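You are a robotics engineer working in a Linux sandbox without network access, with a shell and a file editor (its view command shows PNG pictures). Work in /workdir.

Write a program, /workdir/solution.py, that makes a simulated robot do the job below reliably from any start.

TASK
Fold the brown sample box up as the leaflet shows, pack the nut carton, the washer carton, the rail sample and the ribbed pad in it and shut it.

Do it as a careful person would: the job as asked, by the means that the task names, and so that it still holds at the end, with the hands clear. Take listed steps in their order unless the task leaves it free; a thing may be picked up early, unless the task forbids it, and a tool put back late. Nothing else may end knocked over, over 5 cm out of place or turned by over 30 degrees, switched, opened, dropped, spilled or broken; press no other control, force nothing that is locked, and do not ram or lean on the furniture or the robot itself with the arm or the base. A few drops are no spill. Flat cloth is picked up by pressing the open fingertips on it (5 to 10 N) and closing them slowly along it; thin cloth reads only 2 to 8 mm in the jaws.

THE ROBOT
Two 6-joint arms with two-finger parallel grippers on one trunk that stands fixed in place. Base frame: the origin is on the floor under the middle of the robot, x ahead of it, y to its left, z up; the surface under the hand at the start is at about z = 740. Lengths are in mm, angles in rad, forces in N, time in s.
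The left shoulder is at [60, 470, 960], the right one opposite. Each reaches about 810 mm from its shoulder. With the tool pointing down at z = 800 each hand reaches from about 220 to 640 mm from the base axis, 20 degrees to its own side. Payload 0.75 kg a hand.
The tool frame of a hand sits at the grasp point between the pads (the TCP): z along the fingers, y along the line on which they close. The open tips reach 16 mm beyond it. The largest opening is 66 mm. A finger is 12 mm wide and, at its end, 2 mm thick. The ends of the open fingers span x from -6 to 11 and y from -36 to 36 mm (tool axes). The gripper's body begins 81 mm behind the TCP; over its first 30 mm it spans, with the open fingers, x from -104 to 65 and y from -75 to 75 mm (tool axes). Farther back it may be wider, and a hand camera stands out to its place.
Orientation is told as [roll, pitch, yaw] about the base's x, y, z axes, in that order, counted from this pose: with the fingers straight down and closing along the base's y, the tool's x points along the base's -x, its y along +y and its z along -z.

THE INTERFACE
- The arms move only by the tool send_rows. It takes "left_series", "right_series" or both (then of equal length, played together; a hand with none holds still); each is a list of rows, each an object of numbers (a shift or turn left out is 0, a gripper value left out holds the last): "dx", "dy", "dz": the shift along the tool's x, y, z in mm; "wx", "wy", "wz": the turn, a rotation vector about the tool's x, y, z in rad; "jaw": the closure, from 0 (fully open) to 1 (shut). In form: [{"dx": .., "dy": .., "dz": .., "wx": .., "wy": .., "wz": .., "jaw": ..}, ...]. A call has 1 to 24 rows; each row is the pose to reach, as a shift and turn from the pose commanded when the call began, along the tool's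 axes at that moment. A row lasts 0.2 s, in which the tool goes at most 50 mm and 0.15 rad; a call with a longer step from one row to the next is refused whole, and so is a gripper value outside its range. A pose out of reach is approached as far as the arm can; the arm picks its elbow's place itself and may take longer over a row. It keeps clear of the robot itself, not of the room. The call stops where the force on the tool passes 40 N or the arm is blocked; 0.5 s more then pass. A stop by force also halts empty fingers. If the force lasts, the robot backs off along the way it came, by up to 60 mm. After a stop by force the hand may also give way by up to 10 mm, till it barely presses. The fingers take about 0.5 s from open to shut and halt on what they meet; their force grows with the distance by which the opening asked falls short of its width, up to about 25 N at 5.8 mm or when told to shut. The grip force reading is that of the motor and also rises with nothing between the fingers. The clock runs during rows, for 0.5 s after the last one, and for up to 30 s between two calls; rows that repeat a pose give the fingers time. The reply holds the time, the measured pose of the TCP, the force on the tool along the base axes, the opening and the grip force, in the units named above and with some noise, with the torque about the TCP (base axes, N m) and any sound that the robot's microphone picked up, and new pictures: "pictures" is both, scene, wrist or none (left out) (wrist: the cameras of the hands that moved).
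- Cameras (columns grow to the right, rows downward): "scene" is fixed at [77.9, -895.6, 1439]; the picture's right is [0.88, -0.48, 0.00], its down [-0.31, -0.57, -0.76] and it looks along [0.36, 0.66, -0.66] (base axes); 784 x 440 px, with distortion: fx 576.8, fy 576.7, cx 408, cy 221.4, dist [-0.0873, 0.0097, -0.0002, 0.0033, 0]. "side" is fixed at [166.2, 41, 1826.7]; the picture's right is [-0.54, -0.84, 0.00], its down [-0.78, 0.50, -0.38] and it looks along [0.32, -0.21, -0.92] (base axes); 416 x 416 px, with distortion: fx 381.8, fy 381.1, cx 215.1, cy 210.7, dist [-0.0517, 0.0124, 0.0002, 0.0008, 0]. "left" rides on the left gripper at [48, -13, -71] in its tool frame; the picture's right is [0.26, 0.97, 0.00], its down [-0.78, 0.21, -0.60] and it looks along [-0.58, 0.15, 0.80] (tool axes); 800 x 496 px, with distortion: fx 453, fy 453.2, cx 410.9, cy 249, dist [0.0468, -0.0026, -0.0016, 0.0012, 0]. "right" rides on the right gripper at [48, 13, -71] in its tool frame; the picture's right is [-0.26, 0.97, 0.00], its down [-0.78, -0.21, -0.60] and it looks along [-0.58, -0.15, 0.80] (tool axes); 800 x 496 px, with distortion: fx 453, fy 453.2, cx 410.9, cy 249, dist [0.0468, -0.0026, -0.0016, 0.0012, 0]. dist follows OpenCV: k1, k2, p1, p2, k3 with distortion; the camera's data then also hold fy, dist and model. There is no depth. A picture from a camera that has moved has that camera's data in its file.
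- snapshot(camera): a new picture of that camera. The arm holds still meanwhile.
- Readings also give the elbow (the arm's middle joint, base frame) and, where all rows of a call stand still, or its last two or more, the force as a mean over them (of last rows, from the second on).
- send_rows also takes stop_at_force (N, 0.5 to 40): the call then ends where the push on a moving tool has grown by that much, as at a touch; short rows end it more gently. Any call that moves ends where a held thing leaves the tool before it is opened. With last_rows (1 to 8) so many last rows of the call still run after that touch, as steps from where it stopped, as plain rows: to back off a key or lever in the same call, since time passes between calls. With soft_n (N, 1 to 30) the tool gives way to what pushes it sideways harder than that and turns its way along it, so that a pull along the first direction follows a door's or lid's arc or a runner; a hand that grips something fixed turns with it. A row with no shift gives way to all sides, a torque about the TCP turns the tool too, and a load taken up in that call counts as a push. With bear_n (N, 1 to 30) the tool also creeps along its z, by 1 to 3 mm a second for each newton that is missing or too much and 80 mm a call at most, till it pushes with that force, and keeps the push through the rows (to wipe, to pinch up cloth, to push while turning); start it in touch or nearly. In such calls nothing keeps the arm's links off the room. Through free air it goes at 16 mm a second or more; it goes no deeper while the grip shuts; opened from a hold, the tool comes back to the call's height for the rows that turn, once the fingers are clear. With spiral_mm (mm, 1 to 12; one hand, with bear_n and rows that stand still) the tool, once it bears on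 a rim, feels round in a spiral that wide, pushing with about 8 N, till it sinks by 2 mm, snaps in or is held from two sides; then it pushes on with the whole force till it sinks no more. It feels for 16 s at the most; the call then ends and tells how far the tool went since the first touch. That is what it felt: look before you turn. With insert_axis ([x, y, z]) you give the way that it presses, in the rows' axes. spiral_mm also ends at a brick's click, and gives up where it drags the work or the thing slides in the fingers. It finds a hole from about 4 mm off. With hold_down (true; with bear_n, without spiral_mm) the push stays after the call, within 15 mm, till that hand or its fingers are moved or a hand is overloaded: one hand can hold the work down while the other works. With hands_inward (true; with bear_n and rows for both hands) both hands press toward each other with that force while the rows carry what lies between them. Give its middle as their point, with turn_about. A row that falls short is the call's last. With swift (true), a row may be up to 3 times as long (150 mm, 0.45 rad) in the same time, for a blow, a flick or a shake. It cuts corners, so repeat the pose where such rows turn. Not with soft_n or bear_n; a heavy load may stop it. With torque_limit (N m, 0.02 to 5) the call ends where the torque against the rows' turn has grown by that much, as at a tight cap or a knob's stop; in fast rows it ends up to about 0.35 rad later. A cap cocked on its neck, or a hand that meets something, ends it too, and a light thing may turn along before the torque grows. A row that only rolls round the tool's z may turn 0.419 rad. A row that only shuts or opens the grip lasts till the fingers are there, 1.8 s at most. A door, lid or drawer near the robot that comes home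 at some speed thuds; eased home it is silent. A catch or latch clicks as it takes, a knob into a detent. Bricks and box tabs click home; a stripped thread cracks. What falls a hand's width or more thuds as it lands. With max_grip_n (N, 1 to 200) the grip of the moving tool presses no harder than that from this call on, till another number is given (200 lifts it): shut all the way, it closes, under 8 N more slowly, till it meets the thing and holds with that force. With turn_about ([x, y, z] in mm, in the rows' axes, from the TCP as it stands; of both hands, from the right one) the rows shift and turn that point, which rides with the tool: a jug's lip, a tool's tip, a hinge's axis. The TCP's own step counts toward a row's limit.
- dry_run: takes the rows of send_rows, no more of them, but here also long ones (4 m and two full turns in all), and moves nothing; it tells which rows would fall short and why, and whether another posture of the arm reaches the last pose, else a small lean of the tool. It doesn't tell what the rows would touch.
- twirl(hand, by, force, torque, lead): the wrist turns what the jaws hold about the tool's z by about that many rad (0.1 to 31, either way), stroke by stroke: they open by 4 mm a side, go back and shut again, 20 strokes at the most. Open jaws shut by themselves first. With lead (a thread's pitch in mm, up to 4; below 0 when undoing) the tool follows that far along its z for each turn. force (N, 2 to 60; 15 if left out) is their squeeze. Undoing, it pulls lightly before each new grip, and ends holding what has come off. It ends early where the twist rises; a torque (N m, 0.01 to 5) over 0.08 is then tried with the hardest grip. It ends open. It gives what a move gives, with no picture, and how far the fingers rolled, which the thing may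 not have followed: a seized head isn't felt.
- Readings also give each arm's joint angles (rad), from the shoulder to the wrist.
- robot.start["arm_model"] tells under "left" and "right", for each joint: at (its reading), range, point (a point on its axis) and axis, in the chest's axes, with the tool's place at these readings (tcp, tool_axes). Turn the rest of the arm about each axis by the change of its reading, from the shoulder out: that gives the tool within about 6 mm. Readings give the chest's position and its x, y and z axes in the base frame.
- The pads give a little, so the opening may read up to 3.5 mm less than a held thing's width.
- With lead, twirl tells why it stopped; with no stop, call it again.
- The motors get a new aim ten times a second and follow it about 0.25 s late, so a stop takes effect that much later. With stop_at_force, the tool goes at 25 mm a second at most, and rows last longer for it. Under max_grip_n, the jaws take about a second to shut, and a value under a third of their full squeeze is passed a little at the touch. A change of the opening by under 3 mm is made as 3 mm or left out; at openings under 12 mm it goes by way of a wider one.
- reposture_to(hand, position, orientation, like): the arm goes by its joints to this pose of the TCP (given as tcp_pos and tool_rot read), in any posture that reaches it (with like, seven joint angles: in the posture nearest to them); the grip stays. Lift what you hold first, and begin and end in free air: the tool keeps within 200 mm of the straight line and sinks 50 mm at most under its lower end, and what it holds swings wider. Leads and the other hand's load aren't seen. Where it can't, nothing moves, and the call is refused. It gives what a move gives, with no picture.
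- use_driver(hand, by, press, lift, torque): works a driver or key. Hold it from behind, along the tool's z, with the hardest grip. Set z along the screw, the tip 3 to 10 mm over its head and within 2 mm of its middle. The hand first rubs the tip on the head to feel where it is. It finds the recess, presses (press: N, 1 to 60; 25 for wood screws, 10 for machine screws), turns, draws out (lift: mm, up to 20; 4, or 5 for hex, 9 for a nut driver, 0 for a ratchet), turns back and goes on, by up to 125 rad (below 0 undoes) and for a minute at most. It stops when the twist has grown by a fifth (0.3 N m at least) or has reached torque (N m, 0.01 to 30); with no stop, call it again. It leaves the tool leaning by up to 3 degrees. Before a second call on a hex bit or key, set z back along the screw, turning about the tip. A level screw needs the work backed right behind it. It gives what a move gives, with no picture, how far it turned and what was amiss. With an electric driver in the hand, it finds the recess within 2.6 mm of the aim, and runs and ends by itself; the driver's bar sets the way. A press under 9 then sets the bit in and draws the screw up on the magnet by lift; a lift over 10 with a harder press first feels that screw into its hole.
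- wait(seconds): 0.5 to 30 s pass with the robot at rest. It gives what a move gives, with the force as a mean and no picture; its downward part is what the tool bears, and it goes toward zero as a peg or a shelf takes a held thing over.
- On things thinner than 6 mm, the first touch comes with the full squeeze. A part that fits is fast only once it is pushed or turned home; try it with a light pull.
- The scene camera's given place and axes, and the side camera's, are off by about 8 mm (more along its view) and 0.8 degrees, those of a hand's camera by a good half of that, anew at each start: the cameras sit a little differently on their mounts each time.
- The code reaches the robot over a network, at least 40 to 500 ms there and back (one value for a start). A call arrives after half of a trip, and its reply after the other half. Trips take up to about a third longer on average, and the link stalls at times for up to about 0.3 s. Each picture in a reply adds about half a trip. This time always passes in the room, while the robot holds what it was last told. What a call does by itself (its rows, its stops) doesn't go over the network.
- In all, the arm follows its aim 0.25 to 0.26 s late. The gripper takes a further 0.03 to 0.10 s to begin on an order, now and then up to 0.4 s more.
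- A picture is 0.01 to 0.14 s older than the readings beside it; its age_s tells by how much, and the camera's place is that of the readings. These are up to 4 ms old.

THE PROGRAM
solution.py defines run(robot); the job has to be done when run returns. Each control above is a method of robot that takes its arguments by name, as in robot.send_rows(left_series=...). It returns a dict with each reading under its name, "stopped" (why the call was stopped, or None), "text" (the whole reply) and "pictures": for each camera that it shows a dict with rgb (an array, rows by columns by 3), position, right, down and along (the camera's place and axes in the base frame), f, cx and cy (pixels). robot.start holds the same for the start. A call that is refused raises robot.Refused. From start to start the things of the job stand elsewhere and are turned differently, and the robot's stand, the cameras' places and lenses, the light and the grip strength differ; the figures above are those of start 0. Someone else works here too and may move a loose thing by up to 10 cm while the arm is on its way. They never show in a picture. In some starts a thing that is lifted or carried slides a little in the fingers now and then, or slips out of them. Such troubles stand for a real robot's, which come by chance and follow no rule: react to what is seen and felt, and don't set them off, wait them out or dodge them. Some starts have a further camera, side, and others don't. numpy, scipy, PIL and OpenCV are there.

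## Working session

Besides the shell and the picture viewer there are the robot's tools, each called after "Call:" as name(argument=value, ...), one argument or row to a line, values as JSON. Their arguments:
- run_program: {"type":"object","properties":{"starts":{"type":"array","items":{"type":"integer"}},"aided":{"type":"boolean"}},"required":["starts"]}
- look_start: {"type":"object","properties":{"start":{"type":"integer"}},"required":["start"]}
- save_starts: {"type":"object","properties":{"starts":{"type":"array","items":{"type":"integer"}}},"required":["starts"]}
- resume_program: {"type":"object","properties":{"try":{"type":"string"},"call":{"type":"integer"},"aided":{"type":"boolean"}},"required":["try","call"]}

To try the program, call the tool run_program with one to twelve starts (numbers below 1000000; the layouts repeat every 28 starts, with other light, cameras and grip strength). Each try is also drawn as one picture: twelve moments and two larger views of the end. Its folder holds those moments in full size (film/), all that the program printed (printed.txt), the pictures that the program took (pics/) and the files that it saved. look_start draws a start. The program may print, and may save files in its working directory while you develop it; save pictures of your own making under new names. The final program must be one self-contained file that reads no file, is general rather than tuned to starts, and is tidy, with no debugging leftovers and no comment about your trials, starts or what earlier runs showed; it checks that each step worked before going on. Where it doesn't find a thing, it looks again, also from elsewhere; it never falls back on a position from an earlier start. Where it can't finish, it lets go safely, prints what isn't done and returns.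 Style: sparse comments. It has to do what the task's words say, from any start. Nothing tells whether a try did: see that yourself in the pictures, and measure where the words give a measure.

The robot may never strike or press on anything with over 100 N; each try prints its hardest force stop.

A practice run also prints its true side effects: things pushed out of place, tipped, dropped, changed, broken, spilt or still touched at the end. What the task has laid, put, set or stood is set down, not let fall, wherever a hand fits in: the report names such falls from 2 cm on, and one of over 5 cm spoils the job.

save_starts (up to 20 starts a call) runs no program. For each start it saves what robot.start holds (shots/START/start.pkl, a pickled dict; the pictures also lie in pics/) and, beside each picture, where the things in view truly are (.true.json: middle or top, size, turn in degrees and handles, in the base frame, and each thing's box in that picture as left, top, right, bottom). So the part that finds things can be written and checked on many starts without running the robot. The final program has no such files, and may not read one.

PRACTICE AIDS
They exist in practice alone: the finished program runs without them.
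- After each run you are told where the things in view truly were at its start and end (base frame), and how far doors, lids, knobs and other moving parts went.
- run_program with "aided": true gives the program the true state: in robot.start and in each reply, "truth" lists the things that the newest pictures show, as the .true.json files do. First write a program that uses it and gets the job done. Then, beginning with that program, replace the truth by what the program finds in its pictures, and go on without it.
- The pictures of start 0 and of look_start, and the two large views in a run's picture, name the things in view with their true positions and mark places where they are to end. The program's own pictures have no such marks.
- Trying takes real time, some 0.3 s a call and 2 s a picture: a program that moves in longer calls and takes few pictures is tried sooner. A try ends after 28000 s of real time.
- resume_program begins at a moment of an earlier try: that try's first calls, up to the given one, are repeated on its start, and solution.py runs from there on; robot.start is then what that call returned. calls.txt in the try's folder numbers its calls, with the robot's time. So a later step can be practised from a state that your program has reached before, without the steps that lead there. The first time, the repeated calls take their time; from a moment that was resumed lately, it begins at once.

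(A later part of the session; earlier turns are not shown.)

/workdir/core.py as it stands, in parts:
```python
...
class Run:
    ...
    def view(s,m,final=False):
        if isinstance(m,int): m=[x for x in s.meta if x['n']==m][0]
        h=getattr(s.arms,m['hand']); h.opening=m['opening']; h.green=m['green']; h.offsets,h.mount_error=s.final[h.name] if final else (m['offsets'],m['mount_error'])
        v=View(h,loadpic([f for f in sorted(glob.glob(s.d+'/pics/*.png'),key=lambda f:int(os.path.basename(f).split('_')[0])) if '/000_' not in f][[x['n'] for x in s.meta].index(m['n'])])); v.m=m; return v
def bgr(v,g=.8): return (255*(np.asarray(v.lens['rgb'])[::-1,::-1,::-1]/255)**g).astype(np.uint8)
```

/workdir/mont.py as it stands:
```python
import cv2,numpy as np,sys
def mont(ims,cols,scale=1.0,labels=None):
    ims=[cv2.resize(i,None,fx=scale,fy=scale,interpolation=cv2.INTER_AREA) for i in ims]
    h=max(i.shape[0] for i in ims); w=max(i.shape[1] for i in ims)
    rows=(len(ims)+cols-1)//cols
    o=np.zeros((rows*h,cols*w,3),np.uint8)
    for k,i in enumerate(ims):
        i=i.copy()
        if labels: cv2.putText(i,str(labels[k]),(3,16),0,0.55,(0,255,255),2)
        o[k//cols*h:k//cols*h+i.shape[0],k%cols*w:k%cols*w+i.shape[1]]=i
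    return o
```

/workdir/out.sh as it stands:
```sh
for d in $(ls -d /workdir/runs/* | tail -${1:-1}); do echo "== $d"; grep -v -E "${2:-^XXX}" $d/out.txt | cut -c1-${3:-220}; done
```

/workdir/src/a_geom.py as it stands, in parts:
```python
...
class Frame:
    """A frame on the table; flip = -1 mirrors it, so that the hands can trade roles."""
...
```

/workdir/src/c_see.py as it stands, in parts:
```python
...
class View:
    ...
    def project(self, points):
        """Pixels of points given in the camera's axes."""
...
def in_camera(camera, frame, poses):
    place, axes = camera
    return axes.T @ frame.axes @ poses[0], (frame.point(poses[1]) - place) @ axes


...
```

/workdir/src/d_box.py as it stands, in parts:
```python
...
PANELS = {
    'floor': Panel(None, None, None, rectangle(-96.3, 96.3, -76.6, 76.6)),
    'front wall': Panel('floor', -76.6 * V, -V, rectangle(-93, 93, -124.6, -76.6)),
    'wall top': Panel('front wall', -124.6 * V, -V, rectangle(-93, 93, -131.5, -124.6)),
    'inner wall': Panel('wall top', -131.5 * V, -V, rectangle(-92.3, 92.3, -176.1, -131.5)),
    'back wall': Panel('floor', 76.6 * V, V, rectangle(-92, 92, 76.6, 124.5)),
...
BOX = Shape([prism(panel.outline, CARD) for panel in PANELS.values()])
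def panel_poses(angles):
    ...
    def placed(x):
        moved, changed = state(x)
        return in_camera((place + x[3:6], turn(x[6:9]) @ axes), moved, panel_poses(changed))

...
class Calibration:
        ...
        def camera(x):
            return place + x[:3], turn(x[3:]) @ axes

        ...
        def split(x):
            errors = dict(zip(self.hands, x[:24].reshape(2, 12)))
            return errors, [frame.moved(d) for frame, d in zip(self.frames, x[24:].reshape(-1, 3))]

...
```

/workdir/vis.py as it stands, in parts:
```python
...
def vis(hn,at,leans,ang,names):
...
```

```bash
cd /workdir; sh out.sh 2 '^XXX' 200 | sed -n '1,400p' | awk '/== .*start3$/{f=1} f' | grep -v -E "survey|view_blank|rise:" | head -150
```

```text
== /workdir/runs/046_start3
      truth box [390, -62, 741] 6/0, nut [319, 375, 749] 110/0, washer [584, 323, 749] -28/0, rail [486, -370, 750] 75/0, ribbed [588, -308, 749] -89/0
CAL box [396.5 -54.6] 7.3 1 sightings 9 mounts 10
    left [0.006, 0.015, -0.01, -0.072, 0.025, 0.01] [1.6 0.8 5. ] [0.1 0.1 0.1]
    right [0.007, 0.024, -0.034, 0.016, -0.034, 0.008] [-3.4 -0.3 -0.6] [0.1 0.2 0.2]
{'nut carton': array([319., 382.]), 'washer carton': array([584., 335.]), 'rail sample': array([ 499., -360.]), 'ribbed pad': array([ 596., -286.])}
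#24 drag:1109 t=34.8 r [   0. -152.   14.] lag [-0.7  0.8 -1.8] w19.9 | l [  0. 245.  14.] lag [-2.3 -1.7  0.9] w19.9
      truth box [389, -62, 741] 6/0
#25 drag:1110 t=37.1 r [   0. -152.    4.] lag [-1.4  0.2 -2.6] w19.9 | l [  0. 245.   4.] lag [-2.7  0.8 -2.6] w19.9
      truth box [395, -51, 742] -8/0
#26 drag:1111 t=40.1 r [ 381. -196.    4.] lag [-8.7  3.3 -2.1] w20.3 | l [436. 198.   4.] lag [ 0.4  4.3 -3.5] w19.9
      truth box [396, -52, 742] -8/0
#27 drag:1112 t=42.5 r [ 381. -196.   19.] lag [-3.5 -0.3 -1.7] w19.9 | l [436. 198.  19.] lag [ 0.7  0.5 -0.3] w19.9
CAL box [398.7 -44.7] -7.0 1 sightings 27 mounts 10
    left [0.008, 0.006, 0.001, -0.071, 0.02, 0.008] [1.3 0.6 4.8] [0.  0.2 0.1]
    right [0.011, 0.011, -0.016, 0.016, -0.042, 0.014] [-3.2 -0.3 -0.9] [-0.   0.2  0.1]
STEP fold_sides
#72 hold_floor:1198 t=107.0 r [  30. -150.  151.] lag [ 0.2 -1.2 -0.7] w65.9 | l [ -0. 250. 152.] lag [-0.8 -0.8 -0.6] w65.7
#73 hold:1145 t=109.8 l [-0. 22. 12.] lag [-3.5 -1.4 -1.7] w19.8
      truth box [396, -53, 741] -8/0
#74 hold:1146 t=112.5 l [-0. 22.  5.] lag [-1.7 -1.5 -1. ] w19.9
#75 look:917 t=113.5 r [  30. -150.  151.] lag [ 0.6 -0.7 -0.8] w65.9
LOOK 76 [399.9 -44.9] -7.0 
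#77 lift:1155 t=116.2 r [151.  -5.  12.] lag [-0.9 -1.4 -3.6] w65.9
#78 lift:1156 t=117.7 r [149.  -5.   2.] lag [ 2.3 -0.8 -0.9] w65.4
      truth right side=3
#79 lift:1157 t=119.1 r [145.  -5.   2.] lag [-1.   0.6  1.8] w65.9 | l [-1. 22.  5.] lag [-1.2 -1.5 -1.1] w21.1
      truth right side=64
#80 lift:1158 t=122.9 r [122.  -5.  44.] lag [-3.8  0.8  0.6] w65.9
      truth right side=29
#81 lift:1159 t=124.2 r [152.  -5.  37.] lag [-0.9 -0.  -2.6] w65.9 | l [-1. 22.  5.] lag [-1.3 -1.9 -1. ] w20.3
#83 look:917 t=127.7 r [  30. -150.  151.] lag [ 0.2 -0.2 -0.5] w65.9
#85 look:917 t=129.4 r [ -10. -150.  201.] lag [-0.4 -2.   0.4] w65.9
LOOK 86 [400.2 -45.1] -7.0 side1=31/29?
#87 bend:1168 t=132.0 r [152. -40.  32.] lag [-1.5 -1.5 -2.8] w65.9
      truth right side=51
#88 bend:1169 t=135.2 r [120. -40.  30.] lag [ 7.1 -2.   1.2] w65.9
      truth right side=136, right front ear=-3, right back ear=-3
#89 bend:1170 t=138.5 r [ 65. -40.  21.] lag [7.8 0.4 6.3] w65.9
      truth right side=142, right front ear=-15, right back ear=-15
      truth right side=84, right front ear=-1, right back ear=-1
#91 bend:1174 t=157.1 r [133. -40.  80.] lag [-0.3  0.4  0.3] w65.9
#92 look:917 t=158.8 r [  30. -150.  151.] lag [ 0.9  0.  -1.1] w65.9
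LOOK 93 [400.1 -45.1] -7.1 side1=86/84?
#94 lift:1155 t=161.8 r [-151.   -5.   12.] lag [ 0.5 -0.3 -1.3] w65.9
#95 lift:1156 t=163.5 r [-149.   -5.    2.] lag [ 0.6 -1.6  0.5] w65.9
      truth box [397, -53, 741] -8/0
#96 lift:1157 t=164.9 r [-145.   -5.    2.] lag [ 0.1 -0.9  0.6] w66.1 | l [-1. 22.  5.] lag [-2.1 -2.  -0.7] w18.8
      truth box [398, -52, 741] -7/0, left side=2
#97 lift:1158 t=168.7 r [-122.   -5.   44.] lag [ 26.5 -14.6  -7. ] w65.9
#98 lift:1159 t=170.0 r [-152.   -5.   37.] lag [ 2.6 -1.8 -1.2] w65.9 | l [-1. 22.  5.] lag [-1.5 -0.7 -0.8] w19.4
#100 look:917 t=173.6 r [  30. -150.  151.] lag [ 0.3 -3.9 -1.8] w65.9
LOOK 101 [401.5 -43.9] -6.4 side-1=0/2?
#102 lift:1155 t=176.5 r [-151.   -5.   12.] lag [ 3.  -1.2 -0.2] w65.9
#103 lift:1156 t=178.1 r [-149.   -5.    2.] lag [ 0.8 -0.6  0.6] w65.9
#104 lift:1157 t=179.4 r [-145.   -5.    2.] lag [-0.5 -0.1  0.7] w65.9 | l [-3. 21.  5.] lag [-1.7 -0.6 -0.7] w19.2
      truth box [399, -52, 741] -7/0, left side=71
#105 lift:1158 t=183.2 r [-122.   -5.   44.] lag [ 9.5 -7.4 -4.6] w65.9
      truth left side=33
#106 lift:1159 t=184.6 r [-152.   -5.   37.] lag [ 1.5 -0.4 -1.4] w65.9 | l [-3. 21.  5.] lag [-0.8 -0.6 -0.9] w19.8
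#108 look:917 t=188.1 r [  30. -150.  151.] lag [-0.4 -2.5  0.4] w65.9
LOOK 109 [402.4 -44. ] -5.9 side-1=28/33?
#110 bend:1168 t=190.9 r [-152.  -40.   32.] lag [ 1.7 -2.5 -1.8] w65.9
      truth left side=52
#111 bend:1169 t=194.0 r [-120.  -40.   30.] lag [-5.3 -1.2 -3.9] w65.9
      truth left side=143, left front ear=-16, left back ear=-16
#112 bend:1170 t=197.4 r [-65. -40.  21.] lag [-5.3  0.   3. ] w65.9
      truth box [400, -51, 741] -7/0, left side=149, left front ear=-38, left back ear=-38
      truth left side=89, left front ear=-19, left back ear=-19
#114 bend:1174 t=216.1 r [-133.  -40.   80.] lag [ 1.7 -2.7 -1.8] w65.9
#115 look:917 t=218.5 r [  30. -150.  151.] lag [-1.7  0.2 -0.7] w65.9
LOOK 116 [403.  -43.1] -5.7 side-1=66/89? front ear-1=0/-19 back ear-1=0/-19
#117 bend:1168 t=221.2 r [-152.  -40.   32.] lag [ 1.4 -0.6  0.7] w65.9
#118 bend:1169 t=224.4 r [-120.  -40.   30.] lag [-0.3 -1.4 -2.4] w65.9
      truth left side=154, left front ear=-49, left back ear=-49
#119 bend:1170 t=227.8 r [-62. -40.  12.] lag [-3.7 -0.9  7.2] w65.9
      truth box [401, -50, 741] -7/0, left front ear=-71, left side=160, left back ear=-76
      truth left front ear=-40, left side=96, left back ear=-43
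#121 bend:1174 t=246.3 r [-133.  -40.   80.] lag [ 1.6 -1.7 -1.1] w65.9
#122 look:917 t=248.7 r [  30. -150.  151.] lag [-1.8  0.1 -0.7] w65.9
LOOK 123 [404.6 -42. ] -6.0 side-1=115/96? front ear-1=0/-40 back ear-1=0/-43
STEP fold_ears
      truth left front ear=-37
#124 push_ear:1218 t=252.0 r [-132. -108.   15.] lag [ 0.  -0.7 -1.1] w65.9
      truth left front ear=160, left side=83
#125 push_ear:1219 t=257.2 r [-68. -46.  15.] lag [-6.4  4.5 -0.3] w65.7
      truth left front ear=96
#127 push_ear:1221 t=268.7 r [ -64. -108.   77.] lag [-1.3 -0.6 -1.5] w65.9
#128 push_ear:1223 t=270.6 r [-125.  -40.   32.] lag [-0.9 -0.6 -0.7] w65.9
      truth left side=92
#129 push_ear:1224 t=272.3 r [-96. -40.  32.] lag [-1.4 -2.  -1.8] w65.9
#130 push_ear:1225 t=274.9 r [-115.  -40.   82.] lag [ 0.7 -1.2 -2.5] w65.9
#131 look:917 t=277.2 r [ -60. -150.  200.] lag [-0.2 -2.  -0. ] w65.9
LOOK 132 [402.7 -42.2] -5.9 side-1=114/92 front ear-1=0/96? back ear-1=0/-43
#133 push_ear:1218 t=279.9 r [-132. -108.   15.] lag [ 0.2  0.4 -0.7] w65.9
      truth left front ear=165, left side=83
#134 push_ear:1219 t=285.1 r [-68. -46.  15.] lag [-7.6  4.2  0. ] w65.9
      truth left front ear=99
#136 push_ear:1221 t=296.6 r [ -64. -108.   77.] lag [-1.2 -0.8 -1.7] w65.9
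#137 push_ear:1223 t=298.4 r [-125.  -40.   32.] lag [ 0.6 -3.2 -2.2] w65.9
      truth left front ear=97, left side=92
#138 push_ear:1224 t=300.2 r [-96. -40.  32.] lag [ 0.6 -1.4 -1.4] w65.9
#139 push_ear:1225 t=302.7 r [-115.  -40.   82.] lag [-0.2 -2.2 -2.5] w65.9
#140 look:917 t=305.1 r [ -60. -150.  200.] lag [ 1.  -2.1 -0. ] w65.9
LOOK 141 [402.8 -42.1] -6.0 side-1=114/92 front ear-1=0/97? back ear-1=0/-43
#142 push_ear:1218 t=307.5 r [-132. -108.   15.] lag [ 0.1 -0.5 -0.5] w65.9
      truth left front ear=164, left side=83
#143 push_ear:1219 t=312.7 r [-68. -46.  15.] lag [-7.2  4.1 -0.4] w65.9
      truth left front ear=99
#145 push_ear:1221 t=324.2 r [ -64. -108.   77.] lag [-2.  -1.1 -2.8] w65.9
#146 push_ear:1223 t=325.9 r [-125.  -40.   32.] lag [-1.6 -2.7 -2.1] w65.9
      truth left front ear=97, left side=92
#147 push_ear:1224 t=327.7 r [-96. -40.  32.] lag [ 0.3 -2.3 -1.1] w65.9
#148 push_ear:1225 t=330.3 r [-115.  -40.   82.] lag [ 0.1 -2.7 -3.2] w65.9
#149 look:917 t=332.6 r [ -60. -150.  200.] lag [-0.  -0.7  0.6] w65.9
LOOK 150 [403.1 -42.2] -6.0 side-1=114/92 front ear-1=0/97? back ear-1=0/-43
#151 push_ear:1218 t=335.1 r [-132. -108.   15.] lag [ 0.2 -1.9 -1.1] w65.9
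      truth left front ear=164, left side=83
#152 push_ear:1219 t=340.3 r [-68. -46.  15.] lag [-7.5  3.  -0.7] w65.9
      truth left front ear=99
#154 push_ear:1221 t=351.8 r [ -64. -108.   77.] lag [-1.8 -1.3 -1.7] w65.9
#155 push_ear:1223 t=353.6 r [-125.  -40.   32.] lag [ 0.6 -0.8 -1. ] w65.9
      truth left side=92
#156 push_ear:1224 t=355.4 r [-96. -40.  32.] lag [ 0.2 -1.7 -1.8] w65.9
#157 push_ear:1225 t=357.9 r [-115.  -40.   82.] lag [ 0.4 -1.6 -0.7] w65.9
#158 look:917 t=360.3 r [ -60. -150.  200.] lag [-0.3 -0.6  0.7] w65.9
LOOK 159 [403.3 -42.1] -6.0 side-1=113/92 front ear-1=0/99? back ear-1=0/-43
Traceback (most recent call last):
  File "solution.py", line 1448, in run
    try: experiment(job, spy)
         ~~~~~~~~~~^^^^^^^^^^
  File "solution.py", line 1460, in experiment
    for step in (job.fold_sides, job.fold_ears, job.fold_front, job.crease_lid, job.fold_back): say('STEP', step.__name__); step()
                                                                                                                            ~~~~^^
  File "solution.py", line 1241, in fold_ears
    raise Trouble(f'a {kind} does not stay in')
<run_path>.Trouble: a front ear does not stay in
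```

```bash
cd /workdir; grep -v -E "survey|view_blank|rise:|push_ear|look:" runs/046_start29/out.txt | cut -c1-190 | head -120
```

```text
      truth box [460, -121, 741] 16/0, nut [544, 323, 749] 15/0, washer [658, 238, 749] 27/0, rail [714, -398, 750] 98/0, ribbed [451, -405, 749] 95/0
CAL box [ 454.  -121.7] 16.2 1 sightings 10 mounts 6
    left [-0.005, 0.004, 0.002, 0.016, 0.021, 0.008] [-0.  -3.8  3.9] [ 0.1 -0.2 -0.2]
    right [-0.02, -0.005, 0.01, 0.051, 0.025, 0.042] [ 1.1 -3.2 -2. ] [ 0.2 -0.4  0.4]
{'nut carton': array([539., 321.]), 'washer carton': array([648., 237.]), 'rail sample': array([ 705., -397.]), 'ribbed pad': array([ 440., -402.])}
#21 approach:962 t=25.5 l [463. 300. 246.] lag [-0.8 -0.6 -1.6] w65.9
#23 travel:942 t=33.7 l [588. 208. 101.] lag [ 0.3 -0.9 -2.7] w65.9
      truth washer [610, 288, 749] 25/0
#25 approach:973 t=35.8 l [621. 222.  44.] lag [-0.4 -2.4 -0.9] w65.9
#27 approach:962 t=36.8 l [621. 222.  44.] lag [-0.3 -2.4 -1. ] w65.9
#28 travel:942 t=38.8 l [589. 208. 101.] lag [-1.8 -3.1  1.9] w65.9
#30 approach:962 t=39.8 l [589. 208. 101.] lag [-1.8 -3.1  2.1] w65.9
#31 travel:942 t=41.6 l [544. 258. 102.] lag [-1.2 -1.8 -6. ] w65.9
#33 approach:973 t=43.7 l [573. 273.  45.] lag [-2.2 -2.9 -2. ] w65.9
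#36 approach:962 t=46.8 r [ 463. -303.  247.] lag [-1.4 -0.7  1.1] w65.9
      truth leaflet [765, -74, 873] -87/0
#38 travel:942 t=55.8 r [ 650. -334.   88.] lag [ 1.4  3.7 -4. ] w65.9
#40 approach:973 t=57.8 r [ 681. -368.   34.] lag [-0.1  2.8 -3.1] w65.9
#42 approach:962 t=58.8 r [ 681. -368.   34.] lag [ 0.1  2.7 -3. ] w65.9
#43 travel:942 t=60.8 r [ 648. -329.   77.] lag [-0.5  4.1 -2.9] w65.9
#45 approach:973 t=62.9 r [ 682. -371.   39.] lag [-0.4  1.7 -3.4] w65.9
#47 grip:982 t=66.1 r [ 707. -401.   10.] lag [-0.4  4.4 -3.7] w65.9
      truth rail [717, -398, 751] 128/5
#48 grip:983 t=68.6 r [ 707. -401.   10.] lag [ 1.5  4.9 -3.6] w19.5
      truth rail [714, -401, 787] 128/4
#49 grip:985 t=70.0 r [ 707. -401.   48.] lag [-1.1  1.9 -5. ] w19.5
      truth rail [620, -407, 791] 128/5
#50 travel:942 t=72.0 r [ 612. -404.   51.] lag [-1.3  0.7 -4. ] w19.5
      truth rail [616, -406, 761] 128/3
#51 set_down:995 t=73.2 r [ 612. -404.   22.] lag [-4.8  1.3 -6.1] w19.5
      truth rail [620, -404, 752] 128/5
#52 set_down:996 t=74.8 r [ 612. -404.   10.] lag [-0.5  4.  -2.9] w19.5
      truth rail [621, -403, 750] 128/0
#53 set_down:997 t=76.4 r [ 612. -404.   10.] lag [-1.2  4.  -4.1] w29.4
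#54 set_down:998 t=78.7 r [ 612. -404.   80.] lag [-2.7  3.5 -3.2] w29.4
#55 approach:962 t=79.9 r [ 612. -404.   80.] lag [-1.9  2.3 -1.2] w65.9
#56 travel:942 t=82.5 r [ 606. -365.  115.] lag [-1.2  0.2 -2.1] w65.9
#58 approach:962 t=83.5 r [ 606. -365.  115.] lag [-1.1  0.2 -2. ] w65.9
#59 travel:942 t=85.7 r [ 590. -372.  115.] lag [0.5 1.6 0.4] w65.9
#61 approach:973 t=87.8 r [ 599. -383.   52.] lag [-0.4  5.1 -1.9] w65.9
#67 drag:1109 t=99.0 r [  -0. -152.   14.] lag [ 0.9  1.5 -1.5] w19.0 | l [  0. 245.  14.] lag [-3.  -1.6 -0.1] w20.0
#68 drag:1110 t=101.5 r [  -0. -152.    4.] lag [ 0.2  1.7 -0.4] w19.0 | l [  0. 245.   4.] lag [-2.7 -0.8 -1.5] w20.0
      truth box [412, -48, 742] -6/0
#69 drag:1111 t=104.5 r [ 381. -196.    4.] lag [-3.1  2.5  0.1] w19.5 | l [436. 198.   4.] lag [ 2.4  7.  -1.7] w20.3
      truth box [413, -49, 742] -6/0
#70 drag:1112 t=106.9 r [ 381. -196.   19.] lag [-2.6  0.3 -3.1] w19.0 | l [436. 198.  19.] lag [1.  0.2 1. ] w20.0
CAL box [406.9 -49.9] -6.4 1 sightings 29 mounts 6
    left [-0.001, 0.006, -0.005, 0.013, 0.026, 0.012] [-0.5 -4.3  4.6] [ 0.  -0.2 -0.2]
    right [-0.022, -0.001, 0.002, 0.051, 0.033, 0.042] [ 1.8 -3.2 -2. ] [ 0.1 -0.5  0.4]
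STEP fold_sides
#115 hold_floor:1198 t=174.1 r [  30. -150.  151.] lag [-1.1 -2.2 -1.9] w65.9 | l [  0. 250. 152.] lag [-0.8 -1.  -0.6] w65.9
#116 hold:1145 t=176.9 l [-0. 22. 12.] lag [-0.4 -2.2  0.7] w19.8
      truth box [413, -49, 741] -6/0
#117 hold:1146 t=179.7 l [-0. 22.  5.] lag [-0.  -1.9 -0.8] w19.7
LOOK 119 [406.3 -50. ] -6.4 
#120 lift:1155 t=183.5 r [151.  -5.  12.] lag [ 0.2 -0.4 -3.6] w65.9
#121 lift:1156 t=185.3 r [149.  -5.   2.] lag [ 2.6 -0.5  0.7] w65.8
      truth right side=4
#122 lift:1157 t=186.7 r [145.  -5.   2.] lag [0.6 0.8 4.1] w66.1 | l [ 1. 22.  5.] lag [ 0.3 -1.8 -0.8] w21.0
      truth box [412, -49, 741] -6/0, right side=63
#123 lift:1158 t=190.5 r [122.  -5.  44.] lag [-1.6  0.2  1.2] w65.9
      truth right side=29
#124 lift:1159 t=192.0 r [152.  -5.  37.] lag [ 0.7 -1.5  0.2] w65.9 | l [ 1. 22.  5.] lag [-0.8 -2.  -1.1] w19.4
LOOK 129 [405.8 -50.3] -6.6 side1=29/29?
#130 bend:1168 t=200.1 r [152. -40.  32.] lag [ 0.3 -0.3 -2.9] w65.9
      truth right side=55
#131 bend:1169 t=203.3 r [120. -40.  30.] lag [ 5.7 -2.4  0.6] w65.9
      truth right side=136, right front ear=-2, right back ear=-2
#132 bend:1170 t=206.8 r [ 65. -40.  21.] lag [ 9.1 -0.9  7. ] w65.9
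      truth right side=142, right front ear=-15, right back ear=-15
      truth right side=84, right front ear=-1, right back ear=-1
#134 bend:1174 t=225.4 r [133. -40.  80.] lag [-1.3 -0.6 -0.4] w65.9
LOOK 136 [405.6 -49.6] -6.7 side1=86/84?
#137 lift:1155 t=230.3 r [-151.   -5.   12.] lag [ 1.6 -1.9 -2. ] w65.9
#138 lift:1156 t=231.9 r [-149.   -5.    2.] lag [ 0.4 -2.7 -0.1] w65.9
#139 lift:1157 t=233.3 r [-145.   -5.    2.] lag [ 2.5 -2.2  0.7] w65.9 | l [ 1. 22.  5.] lag [-1.  -1.9 -1.2] w19.0
#140 lift:1158 t=237.2 r [-122.   -5.   44.] lag [ 24.4 -16.4  -7.6] w65.9
#141 lift:1159 t=238.7 r [-152.   -5.   37.] lag [ 0.3 -0.5 -0.9] w65.9 | l [ 1. 22.  5.] lag [-0.7 -1.7 -1.1] w19.7
LOOK 144 [406.2 -49.7] -6.6 side-1=0/0?
#145 lift:1155 t=245.4 r [-151.   -5.   12.] lag [ 0.7 -0.2 -1.9] w65.9
#146 lift:1156 t=247.1 r [-149.   -5.    2.] lag [-0.7 -1.3  0.2] w65.9
      truth box [412, -48, 741] -6/0
#147 lift:1157 t=248.6 r [-145.   -5.    2.] lag [-0.1 -1.6  0.7] w65.9 | l [ 1. 22.  5.] lag [-1.7 -1.3 -0.9] w18.7
      truth left side=10
#148 lift:1158 t=252.4 r [-122.   -5.   44.] lag [ 26.  -17.5  -8.1] w65.9
#149 lift:1159 t=253.8 r [-152.   -5.   37.] lag [ 2.7 -1.  -1.8] w65.9 | l [ 1. 22.  5.] lag [-1.2 -0.8 -0.9] w19.5
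LOOK 152 [406.3 -48.8] -6.2 side-1=0/10?
#153 lift:1155 t=260.5 r [-151.   -5.   12.] lag [ 2.  -0.9 -1.1] w65.9
#154 lift:1156 t=262.1 r [-149.   -5.    2.] lag [ 1.  -2.3  0.2] w65.9
      truth box [413, -47, 741] -6/0
#155 lift:1157 t=263.6 r [-145.   -5.    2.] lag [ 3.9 -3.3  0.6] w65.9 | l [ 1. 21.  5.] lag [-1.3 -0.8 -0.9] w18.6
      truth left side=72
#156 lift:1158 t=267.4 r [-122.   -5.   44.] lag [12.  -7.8 -5.7] w65.9
      truth left side=34
#157 lift:1159 t=268.8 r [-152.   -5.   37.] lag [ 0.9 -1.6 -3. ] w65.9 | l [ 1. 21.  5.] lag [-1.  -0.5 -0.8] w19.7
LOOK 160 [406.3 -48.6] -6.0 side-1=35/34?
#161 bend:1168 t=275.4 r [-152.  -40.   32.] lag [ 0.8  0.7 -0.3] w65.9
      truth left side=50
#162 bend:1169 t=278.6 r [-120.  -40.   30.] lag [-5.2 -1.5 -4.1] w65.9
      truth left side=142, left front ear=-14, left back ear=-14
#163 bend:1170 t=282.0 r [-65. -40.  21.] lag [-4.3 -0.1  2.9] w65.9
      truth box [414, -47, 741] -6/0, left side=148, left front ear=-34, left back ear=-33
      truth left side=88, left front ear=-16, left back ear=-16
#165 bend:1174 t=300.6 r [-133.  -40.   80.] lag [ 1.1 -1.3 -2.1] w65.9
LOOK 167 [407.8 -47.6] -6.1 side-1=61/88? front ear-1=0/-16 back ear-1=0/-16
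#168 bend:1168 t=305.9 r [-152.  -40.   32.] lag [ 0.5 -0.1 -2.3] w65.9
#169 bend:1169 t=309.2 r [-120.  -40.   30.] lag [-0.4 -1.6 -1.4] w65.9
      truth box [415, -45, 741] -6/0, left front ear=-45, left side=152, left back ear=-45
#170 bend:1170 t=312.6 r [-62. -40.  12.] lag [-1.8 -1.1  7.7] w65.9
      truth box [416, -45, 741] -6/0, left front ear=-69, left side=159, left back ear=-74
      truth left front ear=-39, left side=95, left back ear=-42
#172 bend:1174 t=331.2 r [-133.  -40.   80.] lag [ 1.4 -0.4 -1.9] w65.9
LOOK 174 [410.4 -45.6] -6.3 side-1=116/95? front ear-1=0/-39 back ear-1=0/-42
STEP fold_ears
      truth box [416, -44, 741] -6/0, left front ear=-33, left side=85
      truth left front ear=163, left side=83
      truth left front ear=97
      truth left front ear=94
      truth left side=93
LOOK 183 [408.5 -45.2] -6.2 side-1=115/93 front ear-1=0/93? back ear-1=0/-42
```

```bash
cd /workdir; cat core.py; ls runs/046_start3/pics | head -60 | tr '\n' ' '
```

```text
import glob,json,pickle,sys,time,os
exec(''.join(open(f).read() for f in sorted(glob.glob('/workdir/src/[a-y]_*.py'))))
from mont import mont
np.set_printoptions(precision=2,suppress=True,linewidth=200)
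def loadpic(path):
    c=json.load(open(path[:-4]+'.json')); c['rgb']=cv2.imread(path)[:,:,::-1].copy(); return c
class Dummy:
    def __init__(s,st): s.start=pickle.load(open(f'/workdir/shots/{st}/start.pkl','rb'))
def classes(v):
    im=v.rgb[...,::-1].astype(np.uint8).copy(); o=im.copy()
    o[v.table]=(0,160,0); o[v.card]=(0,120,220); o[~v.clear]=o[~v.clear]//2+np.array([90,0,0],np.uint8)
    return o[::-1,::-1]
class Run:
    def __init__(s,pre):
        s.d=sorted(glob.glob(f'/workdir/runs/{pre}*'))[-1]; s.st=int(s.d.split('start')[1]); D=pickle.load(open(s.d+'/log.pkl','rb')); s.log,s.meta,s.final=D['log'],D['views'],D['final']
        s.arms=Arms(Dummy(s.st if os.path.exists(f'/workdir/shots/{s.st}') else 0))
    def view(s,m,final=False):
        if isinstance(m,int): m=[x for x in s.meta if x['n']==m][0]
        h=getattr(s.arms,m['hand']); h.opening=m['opening']; h.green=m['green']; h.offsets,h.mount_error=s.final[h.name] if final else (m['offsets'],m['mount_error'])
        v=View(h,loadpic([f for f in sorted(glob.glob(s.d+'/pics/*.png'),key=lambda f:int(os.path.basename(f).split('_')[0])) if '/000_' not in f][[x['n'] for x in s.meta].index(m['n'])])); v.m=m; return v
def bgr(v,g=.8): return (255*(np.asarray(v.lens['rgb'])[::-1,::-1,::-1]/255)**g).astype(np.uint8)
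000_left.json 000_left.png 000_right.json 000_right.png 000_scene.json 000_scene.png 000_side.json 000_side.png 005_left.json 005_left.png 006_right.json 006_right.png 008_left.json 008_left.png 009_right.json 009_right.png 012_left.json 012_left.png 013_right.json 013_right.png 015_left.json 015_left.png 016_right.json 016_right.png 019_left.json 019_left.png 020_right.json 020_right.png 022_left.json 022_left.png 023_right.json 023_right.png 038_left.json 038_left.png 039_right.json 039_right.png 046_left.json 046_left.png 047_right.json 047_right.png 049_left.json 049_left.png 050_right.json 050_right.png 053_left.json 053_left.png 054_right.json 054_right.png 056_left.json 056_left.png 057_right.json 057_right.png 060_left.json 060_left.png 061_right.json 061_right.png 063_left.json 063_left.png 064_right.json 064_right.png 
```

```bash
cd /workdir; cat > t7.py <<'E'
# overlay of the true/estimated box model on logged views: t7.py run:n ...
from core import *
NAMES = {'left side': ('side', -1), 'right side': ('side', 1), 'left front ear': ('front ear', -1), 'right front ear': ('front ear', 1),
         'left back ear': ('back ear', -1), 'right back ear': ('back ear', 1), 'left lid wing': ('wing', -1), 'right lid wing': ('wing', 1), 'lid flap': 'flap'}
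def true_angles(m):
    fl=m['box'][3]; A=dict.fromkeys(PANELS,0.)
    for k,v in m['things'].items():
        if 'now' in v and k.startswith('brown'):
            n=NAMES.get(k[17:],k[17:]); A[(n[0],n[1]*fl) if isinstance(n,tuple) else n]=v['now']
    return A
def draw(v,frame,ang,im,c=(0,0,255)):
    p=BOX.placed(in_camera(v.camera(),frame,panel_poses(ang)))[0]; px=v.project(p[p[:,2]>20])
    for x,y in px: cv2.circle(im,(int(799-x),int(495-y)),1,c,-1)
    return im
if __name__=='__main__':
    ims=[]
    for a in sys.argv[1:]:
        r,n,*o=a.split(':'); R=Run(r); v=R.view(int(n)); im=bgr(v).copy()
        if o: draw(v,Frame(*v.m['box']),true_angles(v.m),im)
        ims.append(cv2.resize(im,(600,372),interpolation=cv2.INTER_AREA))
    while len(ims)%2: ims.append(ims[0]*0)
    cv2.imwrite('v/m.png',np.vstack([np.hstack(ims[i:i+2]) for i in range(0,len(ims),2)]))
E
python3 t7.py 046_start3:84 046_start3:93 046_start3:116 046_start3:132
```

```text
(no output)
```

View /workdir/v/m.png

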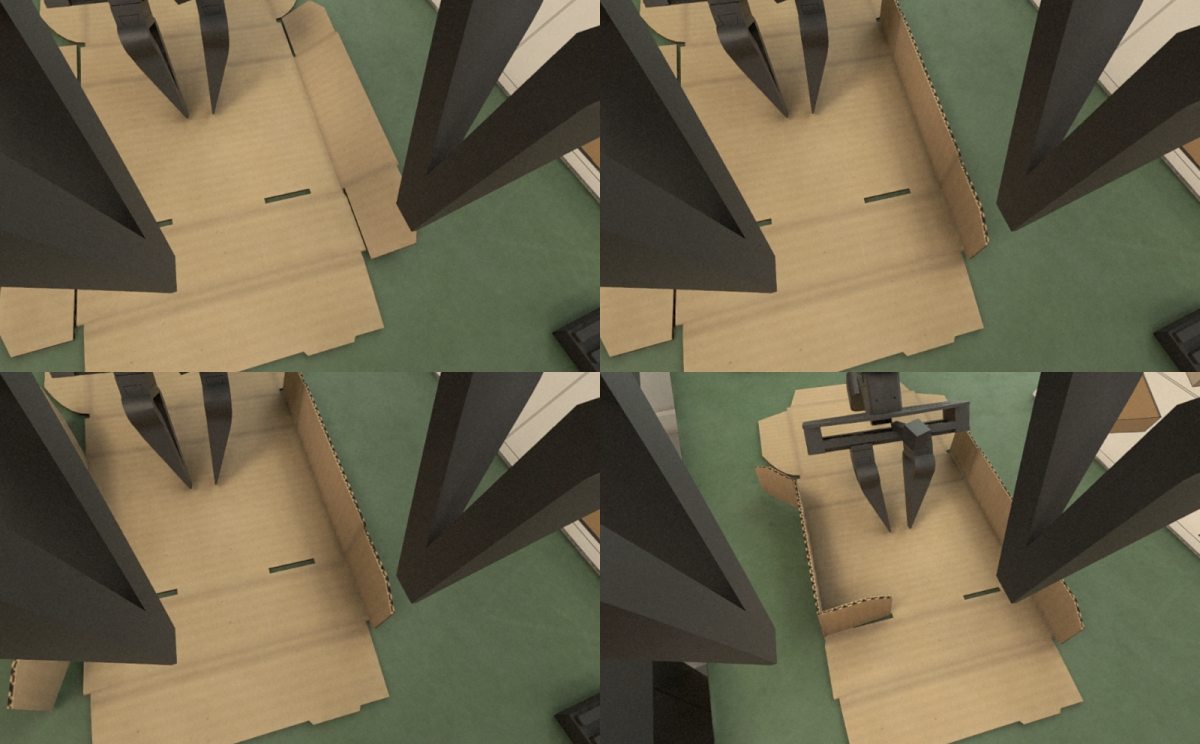

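```bash
cd /workdir; cat > vis2.py <<'E'
from vis import *
def search(hn,names,states,us,vs,zs,ls,extra,yaws=(90,)):
    R=[]
    for u,v,z,l,yaw in itertools.product(us,vs,zs,ls,yaws):
        r=vis(hn,(u,v,z),(yaw,0,l),states,names+extra)
        if r is not None: R.append((r[:len(names)].min()+0.3*r[len(names):].mean()-z/1500,(u,v,z),yaw,l,r.round(2).tolist()))
    print(hn,names,*[x[1:] for x in sorted(R,reverse=True)[:4]],sep='\n    ')
US=(-80,-60,-40,-20,0,20,40,60); ZS=(130,160,190,220)
for s in (1,-1):
    search('right',[('side',s)],[{('side',s):a} for a in (0,30,88)],US,(-180,-150,-120),ZS,(0,10,20),[('front ear',s),('back ear',s),'inner wall'])
B={('side',1):90,('side',-1):90,'front wall':90,'wall top':80,'inner wall':99,**{(k,s):80 for k in ('front ear','back ear') for s in (1,-1)}}
for s in (1,-1):
    search('left',[('wing',s)],[{**B,('wing',s):a} for a in (0,30,88)],US,(190,220,250,280),ZS,(15,25,35),['flap','lid',('wing',-s)])
search('left',['flap'],[{**B,'flap':a} for a in (0,30,60)],US,(220,250,280,310),ZS,(15,25,35),['lid',('wing',1),('wing',-1)])
E
python3 vis2.py
```

```text
right
    [('side', 1)]
    ((60, -180, 130), 90, 0, [1.0, 1.0, 1.0, 0.76])
    ((40, -180, 160), 90, 0, [1.0, 1.0, 1.0, 0.77])
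    ((40, -180, 130), 90, 0, [1.0, 0.75, 1.0, 0.81])
    ((60, -180, 160), 90, 0, [1.0, 1.0, 1.0, 0.72])
right
    [('side', -1)]
    ((-80, -180, 130), 90, 0, [1.0, 0.84, 1.0, 1.0])
    ((-80, -180, 160), 90, 0, [1.0, 1.0, 1.0, 1.0])
    ((-80, -150, 160), 90, 10, [1.0, 1.0, 0.91, 1.0])
    ((-80, -150, 190), 90, 10, [1.0, 1.0, 1.0, 1.0])
left
    [('wing', 1)]
    ((60, 250, 220), 90, 35, [1.0, 0.95, 0.87, 0.56])
    ((60, 190, 220), 90, 25, [1.0, 1.0, 0.88, 0.45])
    ((60, 220, 220), 90, 35, [1.0, 1.0, 0.86, 0.39])
    ((60, 190, 220), 90, 35, [1.0, 1.0, 0.86, 0.28])
left
    [('wing', -1)]
    ((-40, 190, 160), 90, 35, [1.0, 0.73, 0.78, 0.42])
    ((-20, 190, 220), 90, 25, [1.0, 0.87, 0.82, 0.51])
    ((-20, 220, 220), 90, 35, [1.0, 0.87, 0.83, 0.45])
    ((-60, 190, 160), 90, 35, [1.0, 0.64, 0.76, 0.34])
left
    ['flap']
    ((20, 250, 220), 90, 35, [1.0, 0.96, 0.77, 0.8])
    ((20, 220, 190), 90, 35, [1.0, 0.92, 0.58, 0.72])
    ((20, 220, 220), 90, 35, [1.0, 1.0, 0.7, 0.72])
    ((40, 250, 220), 90, 35, [1.0, 0.93, 0.8, 0.64])
```

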